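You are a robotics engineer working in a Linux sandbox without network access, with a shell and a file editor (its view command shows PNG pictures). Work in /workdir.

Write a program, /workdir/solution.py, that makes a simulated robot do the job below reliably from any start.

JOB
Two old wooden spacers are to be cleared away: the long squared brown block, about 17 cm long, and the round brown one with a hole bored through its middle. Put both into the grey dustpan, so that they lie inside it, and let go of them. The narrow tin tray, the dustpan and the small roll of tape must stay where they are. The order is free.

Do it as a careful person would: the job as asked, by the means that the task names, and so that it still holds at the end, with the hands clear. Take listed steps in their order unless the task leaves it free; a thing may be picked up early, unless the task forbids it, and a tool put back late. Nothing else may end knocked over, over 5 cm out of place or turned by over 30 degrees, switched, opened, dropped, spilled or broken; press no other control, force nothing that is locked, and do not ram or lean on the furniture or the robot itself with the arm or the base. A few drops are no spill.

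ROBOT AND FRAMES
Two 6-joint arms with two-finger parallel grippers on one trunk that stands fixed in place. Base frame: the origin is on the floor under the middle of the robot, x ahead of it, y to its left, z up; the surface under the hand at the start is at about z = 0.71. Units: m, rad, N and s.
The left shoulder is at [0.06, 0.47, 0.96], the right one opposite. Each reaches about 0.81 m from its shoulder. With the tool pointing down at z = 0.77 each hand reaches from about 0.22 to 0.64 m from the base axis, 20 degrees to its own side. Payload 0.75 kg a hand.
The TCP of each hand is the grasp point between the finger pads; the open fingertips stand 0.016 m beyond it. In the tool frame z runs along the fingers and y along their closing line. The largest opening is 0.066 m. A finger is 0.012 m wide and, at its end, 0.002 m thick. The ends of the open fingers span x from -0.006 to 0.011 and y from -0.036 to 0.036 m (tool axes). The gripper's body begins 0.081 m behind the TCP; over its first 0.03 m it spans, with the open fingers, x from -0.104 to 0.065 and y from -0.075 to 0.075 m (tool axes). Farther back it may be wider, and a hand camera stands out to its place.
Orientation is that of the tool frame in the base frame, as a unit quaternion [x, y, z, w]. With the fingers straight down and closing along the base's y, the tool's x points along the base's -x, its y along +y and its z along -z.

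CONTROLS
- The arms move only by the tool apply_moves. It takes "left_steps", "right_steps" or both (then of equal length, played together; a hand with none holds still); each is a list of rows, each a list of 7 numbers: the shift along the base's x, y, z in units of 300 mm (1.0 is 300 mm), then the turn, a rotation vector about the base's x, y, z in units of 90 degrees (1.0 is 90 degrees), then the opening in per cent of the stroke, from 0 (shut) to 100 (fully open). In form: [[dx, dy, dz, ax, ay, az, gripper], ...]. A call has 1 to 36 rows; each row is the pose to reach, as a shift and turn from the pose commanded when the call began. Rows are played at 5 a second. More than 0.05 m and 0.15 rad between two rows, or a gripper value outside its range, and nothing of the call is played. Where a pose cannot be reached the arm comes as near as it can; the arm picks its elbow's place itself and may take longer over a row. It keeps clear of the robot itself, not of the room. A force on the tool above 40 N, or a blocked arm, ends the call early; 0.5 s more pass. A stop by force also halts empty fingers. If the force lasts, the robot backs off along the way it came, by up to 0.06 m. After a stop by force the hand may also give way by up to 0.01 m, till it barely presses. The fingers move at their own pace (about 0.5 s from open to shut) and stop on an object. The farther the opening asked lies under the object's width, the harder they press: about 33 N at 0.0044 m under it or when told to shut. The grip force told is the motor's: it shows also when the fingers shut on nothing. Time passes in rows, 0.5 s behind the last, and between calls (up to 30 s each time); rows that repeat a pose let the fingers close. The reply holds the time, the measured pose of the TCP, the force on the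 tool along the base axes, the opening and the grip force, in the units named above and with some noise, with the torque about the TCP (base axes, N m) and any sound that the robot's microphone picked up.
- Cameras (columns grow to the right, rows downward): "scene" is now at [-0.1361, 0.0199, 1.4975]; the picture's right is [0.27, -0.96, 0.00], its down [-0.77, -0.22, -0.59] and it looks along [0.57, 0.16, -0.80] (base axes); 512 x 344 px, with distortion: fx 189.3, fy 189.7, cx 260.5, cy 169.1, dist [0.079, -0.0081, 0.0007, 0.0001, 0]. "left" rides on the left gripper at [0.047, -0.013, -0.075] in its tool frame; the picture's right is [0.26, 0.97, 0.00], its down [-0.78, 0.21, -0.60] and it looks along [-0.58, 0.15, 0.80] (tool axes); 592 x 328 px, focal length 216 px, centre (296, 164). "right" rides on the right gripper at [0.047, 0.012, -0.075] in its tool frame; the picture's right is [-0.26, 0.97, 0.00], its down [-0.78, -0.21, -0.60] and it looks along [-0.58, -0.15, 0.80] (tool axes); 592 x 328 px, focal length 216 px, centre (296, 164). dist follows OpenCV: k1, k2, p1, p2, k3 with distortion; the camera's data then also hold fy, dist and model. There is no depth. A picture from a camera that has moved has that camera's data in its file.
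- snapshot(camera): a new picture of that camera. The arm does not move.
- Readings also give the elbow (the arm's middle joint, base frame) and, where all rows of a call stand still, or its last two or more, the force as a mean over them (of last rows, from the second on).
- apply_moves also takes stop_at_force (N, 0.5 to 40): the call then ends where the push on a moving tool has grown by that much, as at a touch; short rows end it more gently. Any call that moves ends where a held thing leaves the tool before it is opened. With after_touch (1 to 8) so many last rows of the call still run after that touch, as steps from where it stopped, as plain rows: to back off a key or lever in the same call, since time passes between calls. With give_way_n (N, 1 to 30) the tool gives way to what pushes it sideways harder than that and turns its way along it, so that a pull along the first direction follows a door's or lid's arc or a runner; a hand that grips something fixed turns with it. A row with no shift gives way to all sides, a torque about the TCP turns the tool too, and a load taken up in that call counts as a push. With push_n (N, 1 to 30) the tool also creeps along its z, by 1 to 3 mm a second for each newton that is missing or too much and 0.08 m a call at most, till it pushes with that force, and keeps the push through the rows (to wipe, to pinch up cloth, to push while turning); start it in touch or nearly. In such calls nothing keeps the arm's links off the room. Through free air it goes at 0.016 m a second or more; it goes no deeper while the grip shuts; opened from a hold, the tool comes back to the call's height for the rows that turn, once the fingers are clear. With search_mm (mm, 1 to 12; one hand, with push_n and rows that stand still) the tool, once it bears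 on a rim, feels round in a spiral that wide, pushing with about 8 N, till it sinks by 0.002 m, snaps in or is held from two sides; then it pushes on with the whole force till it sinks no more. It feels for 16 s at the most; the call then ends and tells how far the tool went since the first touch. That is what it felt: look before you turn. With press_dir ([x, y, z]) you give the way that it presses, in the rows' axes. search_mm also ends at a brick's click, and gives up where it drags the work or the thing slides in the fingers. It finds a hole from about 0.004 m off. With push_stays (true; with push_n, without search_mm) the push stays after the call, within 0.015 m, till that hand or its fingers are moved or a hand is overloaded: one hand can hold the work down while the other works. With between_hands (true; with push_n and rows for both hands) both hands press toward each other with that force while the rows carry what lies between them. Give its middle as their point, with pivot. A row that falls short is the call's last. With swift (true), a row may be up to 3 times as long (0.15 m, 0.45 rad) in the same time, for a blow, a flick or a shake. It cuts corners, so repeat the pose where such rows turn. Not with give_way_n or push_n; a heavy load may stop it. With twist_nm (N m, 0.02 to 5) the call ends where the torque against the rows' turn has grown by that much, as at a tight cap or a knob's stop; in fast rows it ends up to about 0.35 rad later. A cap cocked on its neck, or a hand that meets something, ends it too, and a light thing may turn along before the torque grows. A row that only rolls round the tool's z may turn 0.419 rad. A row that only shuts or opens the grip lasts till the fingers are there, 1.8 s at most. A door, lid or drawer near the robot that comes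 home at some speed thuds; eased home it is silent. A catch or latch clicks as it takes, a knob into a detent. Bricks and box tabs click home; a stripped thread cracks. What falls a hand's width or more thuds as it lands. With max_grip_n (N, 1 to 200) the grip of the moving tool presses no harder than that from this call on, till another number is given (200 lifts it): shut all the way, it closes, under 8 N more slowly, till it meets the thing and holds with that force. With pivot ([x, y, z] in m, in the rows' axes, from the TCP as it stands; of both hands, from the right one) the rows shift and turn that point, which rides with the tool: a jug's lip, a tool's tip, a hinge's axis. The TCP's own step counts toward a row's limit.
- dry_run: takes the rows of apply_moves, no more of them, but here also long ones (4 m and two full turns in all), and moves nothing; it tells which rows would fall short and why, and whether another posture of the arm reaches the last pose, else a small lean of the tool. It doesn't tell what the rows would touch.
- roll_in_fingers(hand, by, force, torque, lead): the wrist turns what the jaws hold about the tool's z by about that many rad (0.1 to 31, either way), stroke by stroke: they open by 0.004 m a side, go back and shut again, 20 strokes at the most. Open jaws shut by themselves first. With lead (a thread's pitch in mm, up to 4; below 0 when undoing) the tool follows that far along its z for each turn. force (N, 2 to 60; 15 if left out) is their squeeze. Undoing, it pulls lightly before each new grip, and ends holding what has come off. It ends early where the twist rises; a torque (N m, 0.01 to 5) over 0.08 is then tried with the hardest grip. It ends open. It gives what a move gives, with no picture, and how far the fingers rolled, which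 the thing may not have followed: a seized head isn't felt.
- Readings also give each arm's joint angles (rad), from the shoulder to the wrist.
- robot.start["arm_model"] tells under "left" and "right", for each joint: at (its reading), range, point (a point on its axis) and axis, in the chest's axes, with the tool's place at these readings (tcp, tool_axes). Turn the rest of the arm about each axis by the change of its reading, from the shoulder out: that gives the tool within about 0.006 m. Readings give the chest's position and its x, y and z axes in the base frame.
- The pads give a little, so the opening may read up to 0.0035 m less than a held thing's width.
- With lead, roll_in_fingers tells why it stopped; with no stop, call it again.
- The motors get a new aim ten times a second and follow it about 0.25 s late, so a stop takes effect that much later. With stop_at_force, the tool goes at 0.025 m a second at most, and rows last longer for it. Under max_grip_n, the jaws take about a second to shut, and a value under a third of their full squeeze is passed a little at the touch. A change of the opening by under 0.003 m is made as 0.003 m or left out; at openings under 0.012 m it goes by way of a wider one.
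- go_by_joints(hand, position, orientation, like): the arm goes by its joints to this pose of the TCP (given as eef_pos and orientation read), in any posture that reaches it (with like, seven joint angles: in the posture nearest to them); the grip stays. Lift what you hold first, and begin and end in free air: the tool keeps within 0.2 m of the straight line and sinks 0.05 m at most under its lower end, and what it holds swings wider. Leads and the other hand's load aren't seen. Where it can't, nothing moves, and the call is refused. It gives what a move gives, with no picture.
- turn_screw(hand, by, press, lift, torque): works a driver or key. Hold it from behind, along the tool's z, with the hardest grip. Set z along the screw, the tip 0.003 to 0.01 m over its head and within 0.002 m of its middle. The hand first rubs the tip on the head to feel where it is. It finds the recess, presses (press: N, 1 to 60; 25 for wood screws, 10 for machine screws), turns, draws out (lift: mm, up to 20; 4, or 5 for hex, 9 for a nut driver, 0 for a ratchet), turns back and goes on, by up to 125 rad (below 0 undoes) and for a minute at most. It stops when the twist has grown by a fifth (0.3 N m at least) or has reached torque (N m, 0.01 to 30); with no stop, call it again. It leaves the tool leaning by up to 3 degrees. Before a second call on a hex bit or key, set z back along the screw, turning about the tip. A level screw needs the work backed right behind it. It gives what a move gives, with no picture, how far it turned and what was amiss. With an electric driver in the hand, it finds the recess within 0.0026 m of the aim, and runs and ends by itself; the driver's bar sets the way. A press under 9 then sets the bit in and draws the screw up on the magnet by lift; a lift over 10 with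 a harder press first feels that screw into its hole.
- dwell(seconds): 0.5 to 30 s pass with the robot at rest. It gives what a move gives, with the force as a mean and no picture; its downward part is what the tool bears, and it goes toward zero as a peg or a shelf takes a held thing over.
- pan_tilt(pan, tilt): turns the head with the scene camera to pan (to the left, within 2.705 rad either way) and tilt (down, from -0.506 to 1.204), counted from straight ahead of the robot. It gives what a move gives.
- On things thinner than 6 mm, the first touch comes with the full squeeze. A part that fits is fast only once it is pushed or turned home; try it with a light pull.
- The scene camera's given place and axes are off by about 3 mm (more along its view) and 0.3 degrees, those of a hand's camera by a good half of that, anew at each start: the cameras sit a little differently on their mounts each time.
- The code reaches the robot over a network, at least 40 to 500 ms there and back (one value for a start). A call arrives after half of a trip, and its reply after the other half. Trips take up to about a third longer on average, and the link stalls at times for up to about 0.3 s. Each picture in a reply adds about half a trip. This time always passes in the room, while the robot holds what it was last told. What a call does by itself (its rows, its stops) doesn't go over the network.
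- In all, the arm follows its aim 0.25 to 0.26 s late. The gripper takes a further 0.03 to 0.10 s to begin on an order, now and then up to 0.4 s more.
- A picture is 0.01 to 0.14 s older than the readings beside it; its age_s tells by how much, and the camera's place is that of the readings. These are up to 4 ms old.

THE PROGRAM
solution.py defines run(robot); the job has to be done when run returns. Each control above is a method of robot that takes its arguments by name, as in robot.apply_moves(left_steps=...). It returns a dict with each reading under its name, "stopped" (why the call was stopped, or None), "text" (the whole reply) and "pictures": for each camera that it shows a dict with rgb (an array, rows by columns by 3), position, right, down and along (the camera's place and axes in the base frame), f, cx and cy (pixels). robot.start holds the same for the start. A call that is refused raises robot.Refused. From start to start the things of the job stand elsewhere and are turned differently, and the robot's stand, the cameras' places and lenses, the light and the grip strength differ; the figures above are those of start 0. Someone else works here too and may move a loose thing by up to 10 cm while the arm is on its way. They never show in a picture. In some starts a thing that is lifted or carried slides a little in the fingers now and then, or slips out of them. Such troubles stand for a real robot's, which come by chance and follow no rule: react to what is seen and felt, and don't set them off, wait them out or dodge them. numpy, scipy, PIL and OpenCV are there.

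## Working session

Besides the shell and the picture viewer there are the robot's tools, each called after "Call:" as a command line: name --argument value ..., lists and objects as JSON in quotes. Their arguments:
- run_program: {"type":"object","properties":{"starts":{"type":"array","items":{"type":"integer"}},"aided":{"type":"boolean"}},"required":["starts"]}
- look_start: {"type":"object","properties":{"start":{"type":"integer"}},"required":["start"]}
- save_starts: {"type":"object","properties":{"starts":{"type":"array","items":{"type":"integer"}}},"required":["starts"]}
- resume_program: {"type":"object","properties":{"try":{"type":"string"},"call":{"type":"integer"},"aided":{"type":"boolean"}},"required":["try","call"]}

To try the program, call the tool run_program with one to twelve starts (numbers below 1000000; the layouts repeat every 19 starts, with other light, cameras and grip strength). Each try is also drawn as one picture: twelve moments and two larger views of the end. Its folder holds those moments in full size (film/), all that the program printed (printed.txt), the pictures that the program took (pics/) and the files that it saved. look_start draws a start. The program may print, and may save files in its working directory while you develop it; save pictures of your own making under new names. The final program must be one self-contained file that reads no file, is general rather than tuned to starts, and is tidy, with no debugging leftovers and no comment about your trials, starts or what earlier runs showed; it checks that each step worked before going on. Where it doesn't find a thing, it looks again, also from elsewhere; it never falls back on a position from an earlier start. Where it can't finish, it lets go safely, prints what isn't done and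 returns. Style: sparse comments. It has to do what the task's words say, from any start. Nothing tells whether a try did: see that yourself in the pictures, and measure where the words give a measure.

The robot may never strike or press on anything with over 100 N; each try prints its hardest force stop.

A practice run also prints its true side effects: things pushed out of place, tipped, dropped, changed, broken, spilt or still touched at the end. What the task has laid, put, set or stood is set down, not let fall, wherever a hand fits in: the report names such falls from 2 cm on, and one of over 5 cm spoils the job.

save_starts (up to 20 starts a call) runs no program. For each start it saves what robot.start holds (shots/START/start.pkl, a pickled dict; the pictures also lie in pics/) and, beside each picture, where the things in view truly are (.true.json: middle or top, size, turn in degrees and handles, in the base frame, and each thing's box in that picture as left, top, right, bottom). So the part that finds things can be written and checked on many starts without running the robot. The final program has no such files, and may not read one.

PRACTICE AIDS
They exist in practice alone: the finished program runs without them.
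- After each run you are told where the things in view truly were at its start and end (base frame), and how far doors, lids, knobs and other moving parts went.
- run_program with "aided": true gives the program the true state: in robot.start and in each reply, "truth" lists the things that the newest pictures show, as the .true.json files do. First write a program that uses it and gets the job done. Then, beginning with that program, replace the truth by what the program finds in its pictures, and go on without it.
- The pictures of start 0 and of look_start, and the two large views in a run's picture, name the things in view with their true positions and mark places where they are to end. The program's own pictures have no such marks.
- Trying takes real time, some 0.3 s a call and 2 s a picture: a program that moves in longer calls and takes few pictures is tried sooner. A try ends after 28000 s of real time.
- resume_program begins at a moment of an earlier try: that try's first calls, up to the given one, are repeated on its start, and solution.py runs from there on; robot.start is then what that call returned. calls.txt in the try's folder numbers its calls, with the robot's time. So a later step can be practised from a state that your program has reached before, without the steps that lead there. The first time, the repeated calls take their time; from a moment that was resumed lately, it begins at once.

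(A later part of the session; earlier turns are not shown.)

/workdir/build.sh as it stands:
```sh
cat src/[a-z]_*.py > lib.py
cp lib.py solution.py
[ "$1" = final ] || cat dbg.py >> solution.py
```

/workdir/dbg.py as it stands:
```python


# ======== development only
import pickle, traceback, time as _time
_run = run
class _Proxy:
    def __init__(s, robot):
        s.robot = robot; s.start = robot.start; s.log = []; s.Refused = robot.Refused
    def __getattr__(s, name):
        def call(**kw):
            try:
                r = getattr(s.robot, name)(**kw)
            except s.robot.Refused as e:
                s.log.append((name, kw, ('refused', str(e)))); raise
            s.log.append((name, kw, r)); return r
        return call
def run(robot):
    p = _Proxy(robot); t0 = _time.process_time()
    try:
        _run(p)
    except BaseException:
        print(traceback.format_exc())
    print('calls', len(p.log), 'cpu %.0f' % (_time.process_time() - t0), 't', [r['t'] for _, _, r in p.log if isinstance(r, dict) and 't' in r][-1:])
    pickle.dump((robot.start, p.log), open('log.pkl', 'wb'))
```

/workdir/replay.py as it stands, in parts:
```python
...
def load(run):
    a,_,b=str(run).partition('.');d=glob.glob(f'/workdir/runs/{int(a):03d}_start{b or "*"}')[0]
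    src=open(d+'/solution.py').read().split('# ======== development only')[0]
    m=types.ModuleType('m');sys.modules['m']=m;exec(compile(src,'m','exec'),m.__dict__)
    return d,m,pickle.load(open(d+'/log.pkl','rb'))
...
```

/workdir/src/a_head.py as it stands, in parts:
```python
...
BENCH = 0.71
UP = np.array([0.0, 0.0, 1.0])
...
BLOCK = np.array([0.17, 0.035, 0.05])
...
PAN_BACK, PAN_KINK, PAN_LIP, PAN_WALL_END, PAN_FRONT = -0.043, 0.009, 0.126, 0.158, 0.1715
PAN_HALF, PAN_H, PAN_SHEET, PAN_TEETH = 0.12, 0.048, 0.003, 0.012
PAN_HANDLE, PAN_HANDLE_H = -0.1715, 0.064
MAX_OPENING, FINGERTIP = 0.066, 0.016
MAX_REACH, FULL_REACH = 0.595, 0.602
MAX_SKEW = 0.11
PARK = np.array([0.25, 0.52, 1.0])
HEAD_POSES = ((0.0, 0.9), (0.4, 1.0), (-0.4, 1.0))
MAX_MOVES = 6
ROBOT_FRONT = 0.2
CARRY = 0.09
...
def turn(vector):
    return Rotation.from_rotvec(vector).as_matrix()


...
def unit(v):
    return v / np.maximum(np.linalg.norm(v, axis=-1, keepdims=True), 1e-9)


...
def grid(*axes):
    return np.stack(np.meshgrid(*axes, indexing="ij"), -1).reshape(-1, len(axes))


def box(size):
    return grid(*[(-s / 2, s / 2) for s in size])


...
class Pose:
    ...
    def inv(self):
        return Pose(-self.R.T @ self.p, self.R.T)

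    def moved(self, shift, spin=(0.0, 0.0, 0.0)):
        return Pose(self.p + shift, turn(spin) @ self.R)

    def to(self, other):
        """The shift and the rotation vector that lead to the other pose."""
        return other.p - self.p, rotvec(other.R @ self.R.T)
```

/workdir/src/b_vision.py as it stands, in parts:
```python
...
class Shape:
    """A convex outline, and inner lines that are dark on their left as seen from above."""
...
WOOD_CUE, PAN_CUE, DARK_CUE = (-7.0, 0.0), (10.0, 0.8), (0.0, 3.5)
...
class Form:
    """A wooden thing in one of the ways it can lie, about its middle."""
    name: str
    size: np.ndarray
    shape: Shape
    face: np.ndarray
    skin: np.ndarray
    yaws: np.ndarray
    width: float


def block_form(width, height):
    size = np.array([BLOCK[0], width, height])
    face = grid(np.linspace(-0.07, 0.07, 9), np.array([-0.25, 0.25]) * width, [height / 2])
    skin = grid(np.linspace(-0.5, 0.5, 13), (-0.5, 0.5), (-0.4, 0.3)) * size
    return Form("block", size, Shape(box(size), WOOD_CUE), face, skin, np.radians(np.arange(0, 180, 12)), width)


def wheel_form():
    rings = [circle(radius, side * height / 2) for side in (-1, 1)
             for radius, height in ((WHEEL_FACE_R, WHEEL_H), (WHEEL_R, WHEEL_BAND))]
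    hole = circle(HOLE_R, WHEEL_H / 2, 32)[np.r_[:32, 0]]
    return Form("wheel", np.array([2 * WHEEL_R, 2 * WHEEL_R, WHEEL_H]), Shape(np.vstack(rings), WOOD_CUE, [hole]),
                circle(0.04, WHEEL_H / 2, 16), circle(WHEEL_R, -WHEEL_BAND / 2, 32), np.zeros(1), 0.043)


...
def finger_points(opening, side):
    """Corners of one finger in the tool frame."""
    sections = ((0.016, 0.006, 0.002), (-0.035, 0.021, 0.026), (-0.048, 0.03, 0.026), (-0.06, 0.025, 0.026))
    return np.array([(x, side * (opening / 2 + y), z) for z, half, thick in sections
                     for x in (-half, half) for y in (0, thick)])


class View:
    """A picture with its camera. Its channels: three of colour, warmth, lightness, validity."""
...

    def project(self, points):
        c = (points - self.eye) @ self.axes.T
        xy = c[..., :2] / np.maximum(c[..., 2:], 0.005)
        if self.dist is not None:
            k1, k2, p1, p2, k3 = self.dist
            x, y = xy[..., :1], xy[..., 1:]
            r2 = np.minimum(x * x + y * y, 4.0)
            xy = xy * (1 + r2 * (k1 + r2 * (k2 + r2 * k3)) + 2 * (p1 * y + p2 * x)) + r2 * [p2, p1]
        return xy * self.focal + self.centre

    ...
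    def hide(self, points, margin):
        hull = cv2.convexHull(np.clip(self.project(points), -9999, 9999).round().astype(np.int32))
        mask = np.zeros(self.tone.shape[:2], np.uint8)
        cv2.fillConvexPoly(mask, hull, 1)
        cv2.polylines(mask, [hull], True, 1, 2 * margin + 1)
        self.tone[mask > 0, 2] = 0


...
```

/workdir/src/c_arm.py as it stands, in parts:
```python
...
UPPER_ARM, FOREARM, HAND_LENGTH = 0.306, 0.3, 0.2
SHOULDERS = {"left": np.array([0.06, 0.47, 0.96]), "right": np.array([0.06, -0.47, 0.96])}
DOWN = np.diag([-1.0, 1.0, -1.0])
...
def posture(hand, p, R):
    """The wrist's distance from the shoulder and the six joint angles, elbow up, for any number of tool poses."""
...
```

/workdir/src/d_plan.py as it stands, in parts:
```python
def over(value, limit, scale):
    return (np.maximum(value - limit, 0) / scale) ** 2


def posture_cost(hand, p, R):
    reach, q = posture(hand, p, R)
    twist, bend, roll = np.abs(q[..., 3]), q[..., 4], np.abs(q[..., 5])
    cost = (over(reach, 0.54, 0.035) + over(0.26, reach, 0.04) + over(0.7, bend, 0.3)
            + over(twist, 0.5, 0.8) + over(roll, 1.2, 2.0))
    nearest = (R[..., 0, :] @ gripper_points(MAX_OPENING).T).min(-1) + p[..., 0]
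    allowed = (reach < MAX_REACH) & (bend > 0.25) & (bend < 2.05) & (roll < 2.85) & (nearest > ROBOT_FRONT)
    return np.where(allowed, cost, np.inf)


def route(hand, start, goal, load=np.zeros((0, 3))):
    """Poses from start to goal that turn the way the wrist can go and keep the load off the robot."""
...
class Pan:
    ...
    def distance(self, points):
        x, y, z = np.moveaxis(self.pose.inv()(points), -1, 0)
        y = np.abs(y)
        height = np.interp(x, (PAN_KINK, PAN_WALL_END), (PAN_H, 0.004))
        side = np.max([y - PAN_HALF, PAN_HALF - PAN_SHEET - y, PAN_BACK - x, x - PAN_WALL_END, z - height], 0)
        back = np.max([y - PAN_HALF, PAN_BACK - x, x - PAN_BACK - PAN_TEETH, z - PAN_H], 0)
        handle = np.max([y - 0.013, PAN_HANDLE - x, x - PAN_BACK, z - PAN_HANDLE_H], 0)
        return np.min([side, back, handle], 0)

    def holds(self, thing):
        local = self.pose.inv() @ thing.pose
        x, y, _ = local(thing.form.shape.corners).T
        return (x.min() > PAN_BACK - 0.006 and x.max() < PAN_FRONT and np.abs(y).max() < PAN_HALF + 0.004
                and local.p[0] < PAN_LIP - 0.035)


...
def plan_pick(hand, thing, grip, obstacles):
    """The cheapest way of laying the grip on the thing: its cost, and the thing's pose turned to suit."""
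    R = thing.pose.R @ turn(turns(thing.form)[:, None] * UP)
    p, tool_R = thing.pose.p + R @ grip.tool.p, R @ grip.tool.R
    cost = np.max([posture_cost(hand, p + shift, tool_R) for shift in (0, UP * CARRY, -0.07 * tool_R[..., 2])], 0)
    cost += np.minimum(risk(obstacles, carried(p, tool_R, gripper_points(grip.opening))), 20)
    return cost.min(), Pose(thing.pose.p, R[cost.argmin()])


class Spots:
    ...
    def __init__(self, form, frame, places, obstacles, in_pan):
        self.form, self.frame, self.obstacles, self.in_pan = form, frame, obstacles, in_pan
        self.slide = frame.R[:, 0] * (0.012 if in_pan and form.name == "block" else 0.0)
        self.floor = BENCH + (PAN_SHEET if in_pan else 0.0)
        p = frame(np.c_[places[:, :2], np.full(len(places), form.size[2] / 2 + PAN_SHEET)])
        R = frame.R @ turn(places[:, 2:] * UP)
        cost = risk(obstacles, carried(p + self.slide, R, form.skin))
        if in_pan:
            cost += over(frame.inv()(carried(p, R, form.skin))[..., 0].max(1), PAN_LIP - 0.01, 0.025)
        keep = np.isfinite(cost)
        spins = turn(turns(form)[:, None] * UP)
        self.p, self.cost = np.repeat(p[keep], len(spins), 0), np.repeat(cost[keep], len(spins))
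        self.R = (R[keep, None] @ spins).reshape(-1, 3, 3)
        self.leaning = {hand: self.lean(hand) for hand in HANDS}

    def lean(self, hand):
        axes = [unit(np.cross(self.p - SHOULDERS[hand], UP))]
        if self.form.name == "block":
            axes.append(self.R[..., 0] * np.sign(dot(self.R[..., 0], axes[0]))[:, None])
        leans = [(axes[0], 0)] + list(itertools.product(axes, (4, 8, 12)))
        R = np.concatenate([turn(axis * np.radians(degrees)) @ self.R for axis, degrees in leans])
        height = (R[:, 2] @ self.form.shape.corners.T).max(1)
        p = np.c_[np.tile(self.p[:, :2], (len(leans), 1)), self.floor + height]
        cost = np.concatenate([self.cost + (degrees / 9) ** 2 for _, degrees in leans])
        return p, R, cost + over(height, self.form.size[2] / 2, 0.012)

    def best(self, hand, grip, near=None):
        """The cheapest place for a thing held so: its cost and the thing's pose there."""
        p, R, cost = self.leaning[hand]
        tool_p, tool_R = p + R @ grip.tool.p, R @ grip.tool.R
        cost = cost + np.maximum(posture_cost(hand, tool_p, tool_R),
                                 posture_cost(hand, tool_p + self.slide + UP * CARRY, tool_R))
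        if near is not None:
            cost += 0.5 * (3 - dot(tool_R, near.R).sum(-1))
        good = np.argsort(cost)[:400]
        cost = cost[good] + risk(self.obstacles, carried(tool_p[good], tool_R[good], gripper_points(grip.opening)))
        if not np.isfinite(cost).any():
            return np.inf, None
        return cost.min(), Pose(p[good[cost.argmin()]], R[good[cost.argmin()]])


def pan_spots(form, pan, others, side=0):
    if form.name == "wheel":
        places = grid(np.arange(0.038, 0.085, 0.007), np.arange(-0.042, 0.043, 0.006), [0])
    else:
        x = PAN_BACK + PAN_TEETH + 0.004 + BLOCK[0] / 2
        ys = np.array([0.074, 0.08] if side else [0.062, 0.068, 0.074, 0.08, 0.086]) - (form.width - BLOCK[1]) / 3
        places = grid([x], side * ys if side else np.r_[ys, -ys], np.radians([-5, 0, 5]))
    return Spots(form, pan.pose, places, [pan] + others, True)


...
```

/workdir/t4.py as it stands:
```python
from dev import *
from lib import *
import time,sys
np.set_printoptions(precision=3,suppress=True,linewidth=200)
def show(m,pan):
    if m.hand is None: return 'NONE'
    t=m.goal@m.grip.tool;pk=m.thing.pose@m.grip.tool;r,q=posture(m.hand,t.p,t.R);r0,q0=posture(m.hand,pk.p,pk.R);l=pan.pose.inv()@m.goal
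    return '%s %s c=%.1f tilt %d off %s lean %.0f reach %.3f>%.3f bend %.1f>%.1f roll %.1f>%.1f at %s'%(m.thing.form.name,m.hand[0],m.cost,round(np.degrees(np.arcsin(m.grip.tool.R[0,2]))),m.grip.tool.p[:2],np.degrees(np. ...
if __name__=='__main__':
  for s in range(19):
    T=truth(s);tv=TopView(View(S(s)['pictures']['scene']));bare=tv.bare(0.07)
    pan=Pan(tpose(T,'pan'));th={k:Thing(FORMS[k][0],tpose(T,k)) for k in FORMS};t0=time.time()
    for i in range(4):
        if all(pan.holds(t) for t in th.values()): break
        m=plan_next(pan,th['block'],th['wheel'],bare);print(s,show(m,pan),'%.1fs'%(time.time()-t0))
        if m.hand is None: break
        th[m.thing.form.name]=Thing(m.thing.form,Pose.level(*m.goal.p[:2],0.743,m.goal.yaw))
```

```bash
cd /workdir && cp -r src src_v1 && python3 - <<'E'
import re
def sub(path,a,b):
    s=open(path).read();assert s.count(a)==1,(path,a,s.count(a));open(path,'w').write(s.replace(a,b))
sub('src/a_head.py','PAN_HALF, PAN_H, PAN_SHEET, PAN_TEETH = 0.12, 0.048, 0.003, 0.012','PAN_HALF, PAN_H, PAN_SHEET = 0.12, 0.048, 0.003')
sub('src/a_head.py','MAX_REACH, FULL_REACH = 0.595, 0.602\n','FULL_REACH = 0.6\n')
sub('src/a_head.py','MAX_MOVES = 6','MAX_MOVES = 20')
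sub('src/b_vision.py','''    width: float

''','''    width: float
    reach: float

''')
sub('src/b_vision.py','''    return Form("block", size, Shape(box(size), WOOD_CUE), face, skin, np.radians(np.arange(0, 180, 12)), width)''',
'''    return Form("block", size, Shape(box(size), WOOD_CUE), face, skin, np.radians(np.arange(0, 180, 12)), width, 0.585)''')
sub('src/b_vision.py','np.zeros(1), 0.043)','np.zeros(1), 0.043, 0.573)')
sub('src/b_vision.py','''    def project(self, points):''','''    def move(self, pose):
        self.eye, self.axes = pose(self.eye), self.axes @ pose.R.T

    def project(self, points):''')
sub('src/c_arm.py','def posture_cost(hand, p, R):','def posture_cost(hand, p, R, limit):')
sub('src/c_arm.py','over(reach, 0.54, 0.035)','over(reach, limit - 0.045, 0.025)')
sub('src/c_arm.py','(reach < MAX_REACH)','(reach < limit)')
sub('src/d_plan.py','x - PAN_BACK - PAN_TEETH, z','x - PAN_BACK - PAN_SHEET, z')
sub('src/d_plan.py','''    cost = np.max([posture_cost(hand, p + shift, tool_R) for shift in (0, UP * CARRY, -0.07 * tool_R[..., 2])], 0)''',
'''    cost = np.max([posture_cost(hand, p + shift, tool_R, thing.form.reach + 0.015)
                   for shift in (0, UP * CARRY, -0.07 * tool_R[..., 2])], 0)''')
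sub('src/d_plan.py','''        cost = cost + np.maximum(posture_cost(hand, tool_p, tool_R),
                                 posture_cost(hand, tool_p + self.slide + UP * CARRY, tool_R))''',
'''        cost = cost + np.max([posture_cost(hand, tool_p + shift, tool_R, self.form.reach)
                              for shift in (0, self.slide, self.slide + UP * CARRY)], 0)''')
sub('src/d_plan.py','(0.012 if in_pan and','(0.018 if in_pan and')
sub('src/d_plan.py','x = PAN_BACK + PAN_TEETH + 0.004 + BLOCK[0] / 2','x = PAN_BACK + 0.006 + BLOCK[0] / 2')
sub('src/d_plan.py','np.arange(0.038, 0.085, 0.007)','np.arange(0.03, 0.08, 0.007)')
sub('src/d_plan.py','PAN_LIP - 0.01, 0.025)','PAN_LIP - 0.015, 0.02)')
sub('src/d_plan.py','(4, 8, 12)','(4, 8, 12, 16)')
E
cat > src/e_move.py <<'E'

# ---------------------------------------------------------------- moving

class Trouble(Exception):
    """A step did not work out."""


class Arm:
    """One arm. told is the pose read, skew the tilt that the reading misses, load the form it holds."""

    def __init__(self, robot, hand):
        self.robot, self.hand, self.shoulder = robot, hand, SHOULDERS[hand]
        self.jaws, self.skew, self.load, self.reach = MAX_OPENING, np.zeros(3), None, FULL_REACH
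        self.read(robot.start)

    def read(self, reply):
        position, self.force, self.elbow = (np.array(reply[f"{self.hand}_{k}"]) for k in ("eef_pos", "force", "elbow"))
        self.told = Pose(position, Rotation.from_quat(reply[f"{self.hand}_orientation"]).as_matrix())
        self.opening = reply[f"{self.hand}_opening"]

    @property
    def pose(self):
        return self.told.moved(0, self.skew)

    @property
    def wrist(self):
        return self.told([0, 0, -HAND_LENGTH]) - self.shoulder

    @property
    def hinge(self):
        return unit(np.cross(self.wrist, UP))

    @property
    def moment(self):
        """What lifts the arm about the shoulder: the joint's friction, and any touch from below."""
        return np.cross(self.wrist, self.force) @ self.hinge

    def play(self, poses, **options):
        """Moves through the poses, counted from the pose read, so that the lag drops out. False after a stop."""
        base = self.told
        for k in range(0, len(poses), 36):
            part = poses[k:k + 36]
            rows = [[*shift / 0.3, *spin / (np.pi / 2), 100 * self.jaws / MAX_OPENING]
                    for shift, spin in map(base.to, part)]
            reply = self.robot.apply_moves(**{f"{self.hand}_steps": np.array(rows).tolist()}, **options)
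            self.read(reply)
            base = part[-1]
            if self.load and self.opening < 0.6 * self.load.width:
                name, self.load = self.load.name, None
                raise Trouble(f"the {name} has slipped out")
            if reply["stopped"]:
                # Near full stretch the elbow's friction reads as a large force: lean rather than stretch.
                self.reach = max(min(self.reach, np.linalg.norm(self.wrist)) - 0.004, 0.545)
                return False
        return True

    def reachable(self, pose):
        """The pose, leaning outward as far as is needed to bring the wrist within reach."""
        axis = unit(np.cross(pose.p - self.shoulder, UP))
        for _ in range(30):
            if posture(self.hand, pose.p, pose.R)[0] < self.reach:
                break
            pose = pose.moved(0, 0.01 * axis)
        return pose

    def set_jaws(self, opening):
        self.jaws = opening
        self.play([self.told] * 4)

    def travel(self, goal, bulk=np.zeros((0, 3))):
        self.skew, height = np.zeros(3), min(self.told.p[2], goal.p[2])
        for _ in range(3):
            if self.play([self.reachable(pose) for pose in route(self.hand, self.told, goal, bulk)]):
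                return
            self.rise(UP, height)
        raise Trouble(f"the {self.hand} arm is held back")

    def nudge(self, goal):
        """A short straight move. It begins by taking up the play that friction leaves in the shoulder."""
        goal = self.reachable(self.told.moved(*self.pose.to(goal)))
        before, after = (posture(self.hand, pose.p, pose.R)[1][1] for pose in (self.told, goal))
        play = np.clip((self.moment - np.array([MOMENT_DOWN, MOMENT_UP])) / STIFFNESS, [-0.045, 0], [0, 0.045])
        spin = self.hinge * play[int(after > before)] * min(1, abs(after - before) / 0.012)
        taut = Pose(self.shoulder - turn(spin) @ self.shoulder, turn(spin))
        shift, spin = self.told.to(goal)
        count = 1 + int(max(np.linalg.norm(shift) / 0.01, np.linalg.norm(spin) / 0.05))
        self.play([taut @ self.told.moved(shift * t, spin * t) for t in np.r_[np.linspace(0, 1, count + 1), 1]])

    def settle(self, goal, way):
        """Gets onto the line through the goal along the way."""
        for _ in range(3):
            miss = goal.p - self.pose.p
            miss -= way * (miss @ way)
            if np.linalg.norm(miss) < 0.0025 and np.linalg.norm(self.pose.to(goal)[1]) < 0.1:
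                return
            self.nudge(Pose(self.pose.p + miss, goal.R))

    def advance(self, goal, way):
        """Goes down the way to the goal in steps until something holds the tool back. Gives what is left."""
        left = (goal.p - self.pose.p) @ way
        for _ in range(14):
            if left < 0.002:
                break
            step = left / max(1, round(left / 0.011))
            self.nudge(goal.moved(-way * (left - step)))
            before, left = left, (goal.p - self.pose.p) @ way
            if self.moment > MOMENT_TOUCH and before - left < 0.6 * step:
                break
        return left

    def rise(self, way, height):
        goal = self.pose.moved(way * (height - self.pose.p[2]) / way[2])
        for _ in range(3):
            if self.pose.p[2] < height - 0.006:
                self.nudge(goal)

    def lower(self):
        """Feels its way down until the load rests."""
        for _ in range(12):
            height = self.told.p[2]
            self.play([self.told] * 10, push_n=4, press_dir=[0, 0, -1])
            if height - self.told.p[2] < 0.003 and self.moment > MOMENT_DOWN:
                return
        raise Trouble("the load found nothing to rest on")

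    def let_go(self, opening):
        self.load, self.reach = None, FULL_REACH
        self.set_jaws(opening)
        self.rise(-self.pose.R[:, 2], min(self.pose.p[2] + 0.05, BENCH + 0.12))
        self.rise(UP, BENCH + 0.15)

    def park(self):
        goal = Pose(PARK * [1, np.sign(self.shoulder[1]), 1], DOWN)
        if np.linalg.norm(goal.p - self.told.p) > 0.06:
            self.travel(goal)

    def look(self):
        view = View(self.robot.snapshot(camera=self.hand)["pictures"][self.hand])
        view.move(self.pose @ self.told.inv())
        for side in (-1, 1):
            view.hide(self.pose(finger_points(self.opening, side)), 5)
        return view

    def hide_in(self, view):
        wrist, bulk = self.wrist + self.shoulder, box((0.07, 0.07, 0.07))
        rail = grid((-0.03, 0.065), (-0.075, 0.075), (-0.075, -0.12))
        body = grid((-0.105, 0.03), (-0.025, 0.025), (-0.09, -0.2))
        for points in (finger_points(self.opening, -1), finger_points(self.opening, 1), np.r_[rail, body]):
            view.hide(self.pose(points), 1)
        for a, b in ((wrist, self.elbow), (self.elbow, self.shoulder)):
            view.hide(np.r_[a + bulk, b + bulk], 2)

    def level_by(self, landmark):
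        """Takes the tilt of something that stands level for skew. Gives the change to all that was seen with it."""
        before = self.pose
        self.skew = self.skew + np.cross(landmark.R[:, 2], UP)
        self.skew *= min(1, MAX_SKEW / max(np.linalg.norm(self.skew), 1e-9))
        return self.pose @ before.inv()

E
python3 - <<'E'
s=open('/workdir/src/a_head.py').read()
s=s.replace('MAX_SKEW = 0.11\n','MAX_SKEW = 0.11\n# The shoulder (N m, N m per rad): it starts to sink or rise at these moments, and reads more at a touch.\nMOMENT_DOWN, MOMENT_UP, MOMENT_TOUCH, STIFFNESS = 0.5, -3.3, 3.8, 170.0\n')
open('/workdir/src/a_head.py','w').write(s)
E
sh build.sh; python3 t4.py | cut -c1-170
```

```text
Traceback (most recent call last):
  File "<stdin>", line 20, in <module>
  File "<stdin>", line 3, in sub
AssertionError: ('src/c_arm.py', 'def posture_cost(hand, p, R):', 0)
Traceback (most recent call last):
  File "/workdir/t4.py", line 15, in <module>
    m=plan_next(pan,th['block'],th['wheel'],bare);print(s,show(m,pan),'%.1fs'%(time.time()-t0))
  File "/workdir/lib.py", line 629, in plan_next
    spots = pan_spots(block.form, pan, [wheel], side)
  File "/workdir/lib.py", line 563, in pan_spots
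    x = PAN_BACK + PAN_TEETH + 0.004 + BLOCK[0] / 2
                   ^^^^^^^^^
NameError: name 'PAN_TEETH' is not defined. Did you mean: 'PAN_SHEET'?
```

```bash
cd /workdir && cat > ed.py <<'E'
def sub(path,a,b):
    path='/workdir/src/'+path
    s=open(path).read();assert s.count(a)==1,(path,a,s.count(a));open(path,'w').write(s.replace(a,b))
E
grep -n "def posture_cost\|def route\|^def over" src/*; python3 - <<'E'
from ed import sub
sub('d_plan.py','def posture_cost(hand, p, R):','def posture_cost(hand, p, R, limit):')
sub('d_plan.py','over(reach, 0.54, 0.035)','over(reach, limit - 0.045, 0.025)')
sub('d_plan.py','(reach < MAX_REACH)','(reach < limit)')
sub('d_plan.py','x - PAN_BACK - PAN_TEETH, z','x - PAN_BACK - PAN_SHEET, z')
sub('d_plan.py','''    cost = np.max([posture_cost(hand, p + shift, tool_R) for shift in (0, UP * CARRY, -0.07 * tool_R[..., 2])], 0)''',
'''    cost = np.max([posture_cost(hand, p + shift, tool_R, thing.form.reach + 0.015)
                   for shift in (0, UP * CARRY, -0.07 * tool_R[..., 2])], 0)''')
sub('d_plan.py','''        cost = cost + np.maximum(posture_cost(hand, tool_p, tool_R),
                                 posture_cost(hand, tool_p + self.slide + UP * CARRY, tool_R))''',
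'''        cost = cost + np.max([posture_cost(hand, tool_p + shift, tool_R, self.form.reach)
                              for shift in (0, self.slide, self.slide + UP * CARRY)], 0)''')
sub('d_plan.py','(0.012 if in_pan and','(0.018 if in_pan and')
sub('d_plan.py','x = PAN_BACK + PAN_TEETH + 0.004 + BLOCK[0] / 2','x = PAN_BACK + 0.006 + BLOCK[0] / 2')
sub('d_plan.py','np.arange(0.038, 0.085, 0.007)','np.arange(0.03, 0.08, 0.007)')
sub('d_plan.py','PAN_LIP - 0.01, 0.025)','PAN_LIP - 0.015, 0.02)')
sub('d_plan.py','(4, 8, 12)','(4, 8, 12, 16)')
E
sh build.sh; python3 t4.py | cut -c1-170
```

```text
src/d_plan.py:2:def over(value, limit, scale):
src/d_plan.py:6:def posture_cost(hand, p, R):
src/d_plan.py:16:def route(hand, start, goal, load=np.zeros((0, 3))):
0 block r c=3.8 tilt 10 off [-0.011  0.   ] lean 0 reach 0.383>0.548 bend 0.5>0.9 roll 0.6>0.5 at [0.048 0.074] 2.4s
0 wheel l c=4.5 tilt 0 off [0.   0.04] lean 0 reach 0.366>0.497 bend 0.6>1.0 roll 1.3>-1.0 at RELAY [0.31 0.  ] 3.2s
0 wheel r c=2.5 tilt 18 off [0.004 0.04 ] lean 4 reach 0.464>0.541 bend 0.7>0.8 roll -1.2>-0.8 at [ 0.058 -0.024] 4.6s
1 block r c=3.1 tilt 0 off [-0.01  0.  ] lean 0 reach 0.384>0.483 bend 0.7>0.9 roll 0.1>0.5 at [0.048 0.074] 1.8s
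1 wheel r c=2.3 tilt 24 off [0.005 0.04 ] lean 0 reach 0.549>0.468 bend 0.7>0.7 roll -0.5>-1.4 at [ 0.051 -0.03 ] 2.7s
2 block r c=3.1 tilt 0 off [-0.01  0.  ] lean 0 reach 0.395>0.528 bend 0.7>1.0 roll 0.3>1.3 at [0.048 0.074] 1.3s
2 wheel l c=3.1 tilt 18 off [ 0.004 -0.04 ] lean 8 reach 0.367>0.537 bend 0.7>0.7 roll -1.9>0.9 at [ 0.058 -0.03 ] 2.0s
3 block r c=3.5 tilt 0 off [0. 0.] lean 4 reach 0.398>0.525 bend 0.7>1.0 roll 0.2>-0.7 at [0.048 0.074] 1.4s
3 wheel l c=6.5 tilt 24 off [0.005 0.04 ] lean 8 reach 0.380>0.561 bend 0.7>0.7 roll 2.1>-0.7 at [ 0.065 -0.024] 1.9s
4 block r c=3.1 tilt 0 off [-0.01  0.  ] lean 0 reach 0.436>0.500 bend 0.8>0.9 roll 0.5>-1.0 at [ 0.048 -0.074] 2.0s
4 wheel l c=3.5 tilt 24 off [0.005 0.04 ] lean 4 reach 0.349>0.539 bend 0.7>0.6 roll 2.2>-0.5 at [0.044 0.024] 2.7s
5 block r c=4.8 tilt 10 off [-0.001  0.   ] lean 4 reach 0.402>0.536 bend 0.5>0.9 roll 0.6>0.7 at [ 0.048 -0.074] 1.9s
5 wheel l c=0.7 tilt 0 off [0.   0.04] lean 0 reach 0.300>0.523 bend 0.5>1.0 roll 1.4>-0.3 at [0.051 0.03 ] 2.2s
6 block r c=9.0 tilt 10 off [-0.021  0.   ] lean 12 reach 0.432>0.577 bend 0.6>0.9 roll 0.6>1.1 at [0.048 0.08 ] 1.3s
6 wheel l c=0.4 tilt 0 off [ 0.   -0.04] lean 4 reach 0.499>0.522 bend 1.0>1.0 roll 1.1>1.3 at [ 0.051 -0.03 ] 1.6s
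7 block r c=7.2 tilt -30 off [-0.008  0.   ] lean 8 reach 0.494>0.533 bend 1.4>0.5 roll 0.2>-2.0 at [ 0.048 -0.074] 3.3s
7 wheel l c=4.7 tilt 24 off [0.005 0.04 ] lean 8 reach 0.359>0.545 bend 0.7>0.5 roll 2.2>-0.4 at [0.044 0.036] 4.1s
8 block r c=6.2 tilt -20 off [0.001 0.   ] lean 8 reach 0.418>0.532 bend 1.0>0.6 roll 0.2>2.7 at [0.048 0.074] 1.3s
8 wheel l c=2.9 tilt 18 off [0.004 0.04 ] lean 4 reach 0.404>0.546 bend 0.7>0.8 roll 1.8>-0.8 at [ 0.058 -0.024] 1.8s
9 block r c=10.5 tilt -30 off [0.002 0.   ] lean 8 reach 0.516>0.566 bend 1.4>0.5 roll 0.2>2.7 at [ 0.048 -0.074] 1.7s
9 wheel l c=1.4 tilt 12 off [0.003 0.04 ] lean 4 reach 0.377>0.533 bend 0.7>0.9 roll 1.9>-0.9 at [0.051 0.036] 2.0s
10 block r c=4.1 tilt -10 off [-0.009  0.   ] lean 4 reach 0.364>0.524 bend 0.8>0.8 roll 0.3>2.3 at [0.048 0.074] 2.0s
10 wheel l c=2.1 tilt 18 off [0.004 0.04 ] lean 4 reach 0.356>0.534 bend 0.7>0.7 roll 2.0>-0.7 at [ 0.058 -0.03 ] 2.6s
11 block r c=3.5 tilt 0 off [0. 0.] lean 4 reach 0.390>0.526 bend 0.7>1.0 roll -0.0>-0.7 at [0.048 0.074] 2.1s
11 wheel l c=4.5 tilt 0 off [ 0.   -0.04] lean 0 reach 0.431>0.513 bend 0.8>1.0 roll 1.1>0.6 at RELAY [0.32 0.  ] 2.8s
11 wheel r c=2.5 tilt 18 off [ 0.004 -0.04 ] lean 4 reach 0.534>0.539 bend 0.9>0.7 roll -1.2>-0.0 at [ 0.051 -0.024] 4.7s
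12 block r c=3.4 tilt 0 off [0. 0.] lean 0 reach 0.338>0.433 bend 0.6>0.8 roll 0.3>1.1 at [0.048 0.074] 1.2s
12 wheel l c=0.4 tilt 0 off [ 0.   -0.04] lean 4 reach 0.478>0.522 bend 0.9>1.0 roll -1.1>1.3 at [ 0.051 -0.03 ] 1.4s
13 block r c=3.1 tilt 0 off [-0.01  0.  ] lean 0 reach 0.380>0.531 bend 0.6>1.0 roll -0.0>-0.3 at [ 0.048 -0.074] 1.8s
13 wheel l c=2.4 tilt 0 off [0.   0.04] lean 0 reach 0.456>0.497 bend 0.8>1.0 roll -0.3>-1.0 at RELAY [0.31 0.  ] 2.5s
13 wheel r c=0.4 tilt 0 off [ 0.   -0.04] lean 4 reach 0.506>0.523 bend 1.0>1.0 roll 0.7>1.3 at [0.051 0.03 ] 3.1s
14 block r c=3.4 tilt 10 off [-0.001  0.   ] lean 0 reach 0.455>0.553 bend 0.7>1.0 roll 0.6>-0.8 at [ 0.048 -0.074] 2.5s
14 wheel l c=13.0 tilt 24 off [0.005 0.04 ] lean 16 reach 0.477>0.568 bend 0.7>0.5 roll 1.4>0.1 at [0.03  0.018] 3.2s
15 block r c=6.6 tilt -20 off [0.001 0.   ] lean 8 reach 0.464>0.540 bend 1.2>0.7 roll 0.1>2.2 at [0.048 0.074] 2.2s
15 wheel l c=10.3 tilt 0 off [0.   0.04] lean 0 reach 0.384>0.497 bend 0.7>1.0 roll 1.2>-1.0 at RELAY [0.31 0.  ] 3.2s
15 wheel r c=8.3 tilt 24 off [ 0.005 -0.04 ] lean 12 reach 0.503>0.561 bend 0.7>0.5 roll -1.1>-0.0 at [ 0.037 -0.018] 5.2s
16 block r c=11.4 tilt 20 off [-0.011  0.   ] lean 12 reach 0.401>0.559 bend 0.4>0.6 roll 0.8>-0.1 at [0.048 0.074] 1.9s
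16 wheel l c=2.8 tilt 18 off [0.004 0.04 ] lean 4 reach 0.399>0.545 bend 0.7>0.8 roll 1.8>-0.7 at [ 0.051 -0.024] 2.6s
17 block r c=3.4 tilt 0 off [0. 0.] lean 0 reach 0.361>0.541 bend 0.6>1.1 roll 0.4>-1.4 at [0.048 0.074] 1.5s
17 wheel l c=1.4 tilt 12 off [0.003 0.04 ] lean 4 reach 0.434>0.534 bend 0.7>0.9 roll 1.2>-0.9 at [ 0.058 -0.03 ] 1.9s
18 block r c=3.1 tilt 0 off [0.01 0.  ] lean 0 reach 0.461>0.520 bend 0.8>1.0 roll 0.2>0.9 at [ 0.048 -0.074] 2.0s
18 wheel l c=5.6 tilt 24 off [0.005 0.04 ] lean 8 reach 0.378>0.553 bend 0.7>0.6 roll 2.0>-0.3 at [0.037 0.03 ] 2.5s
```

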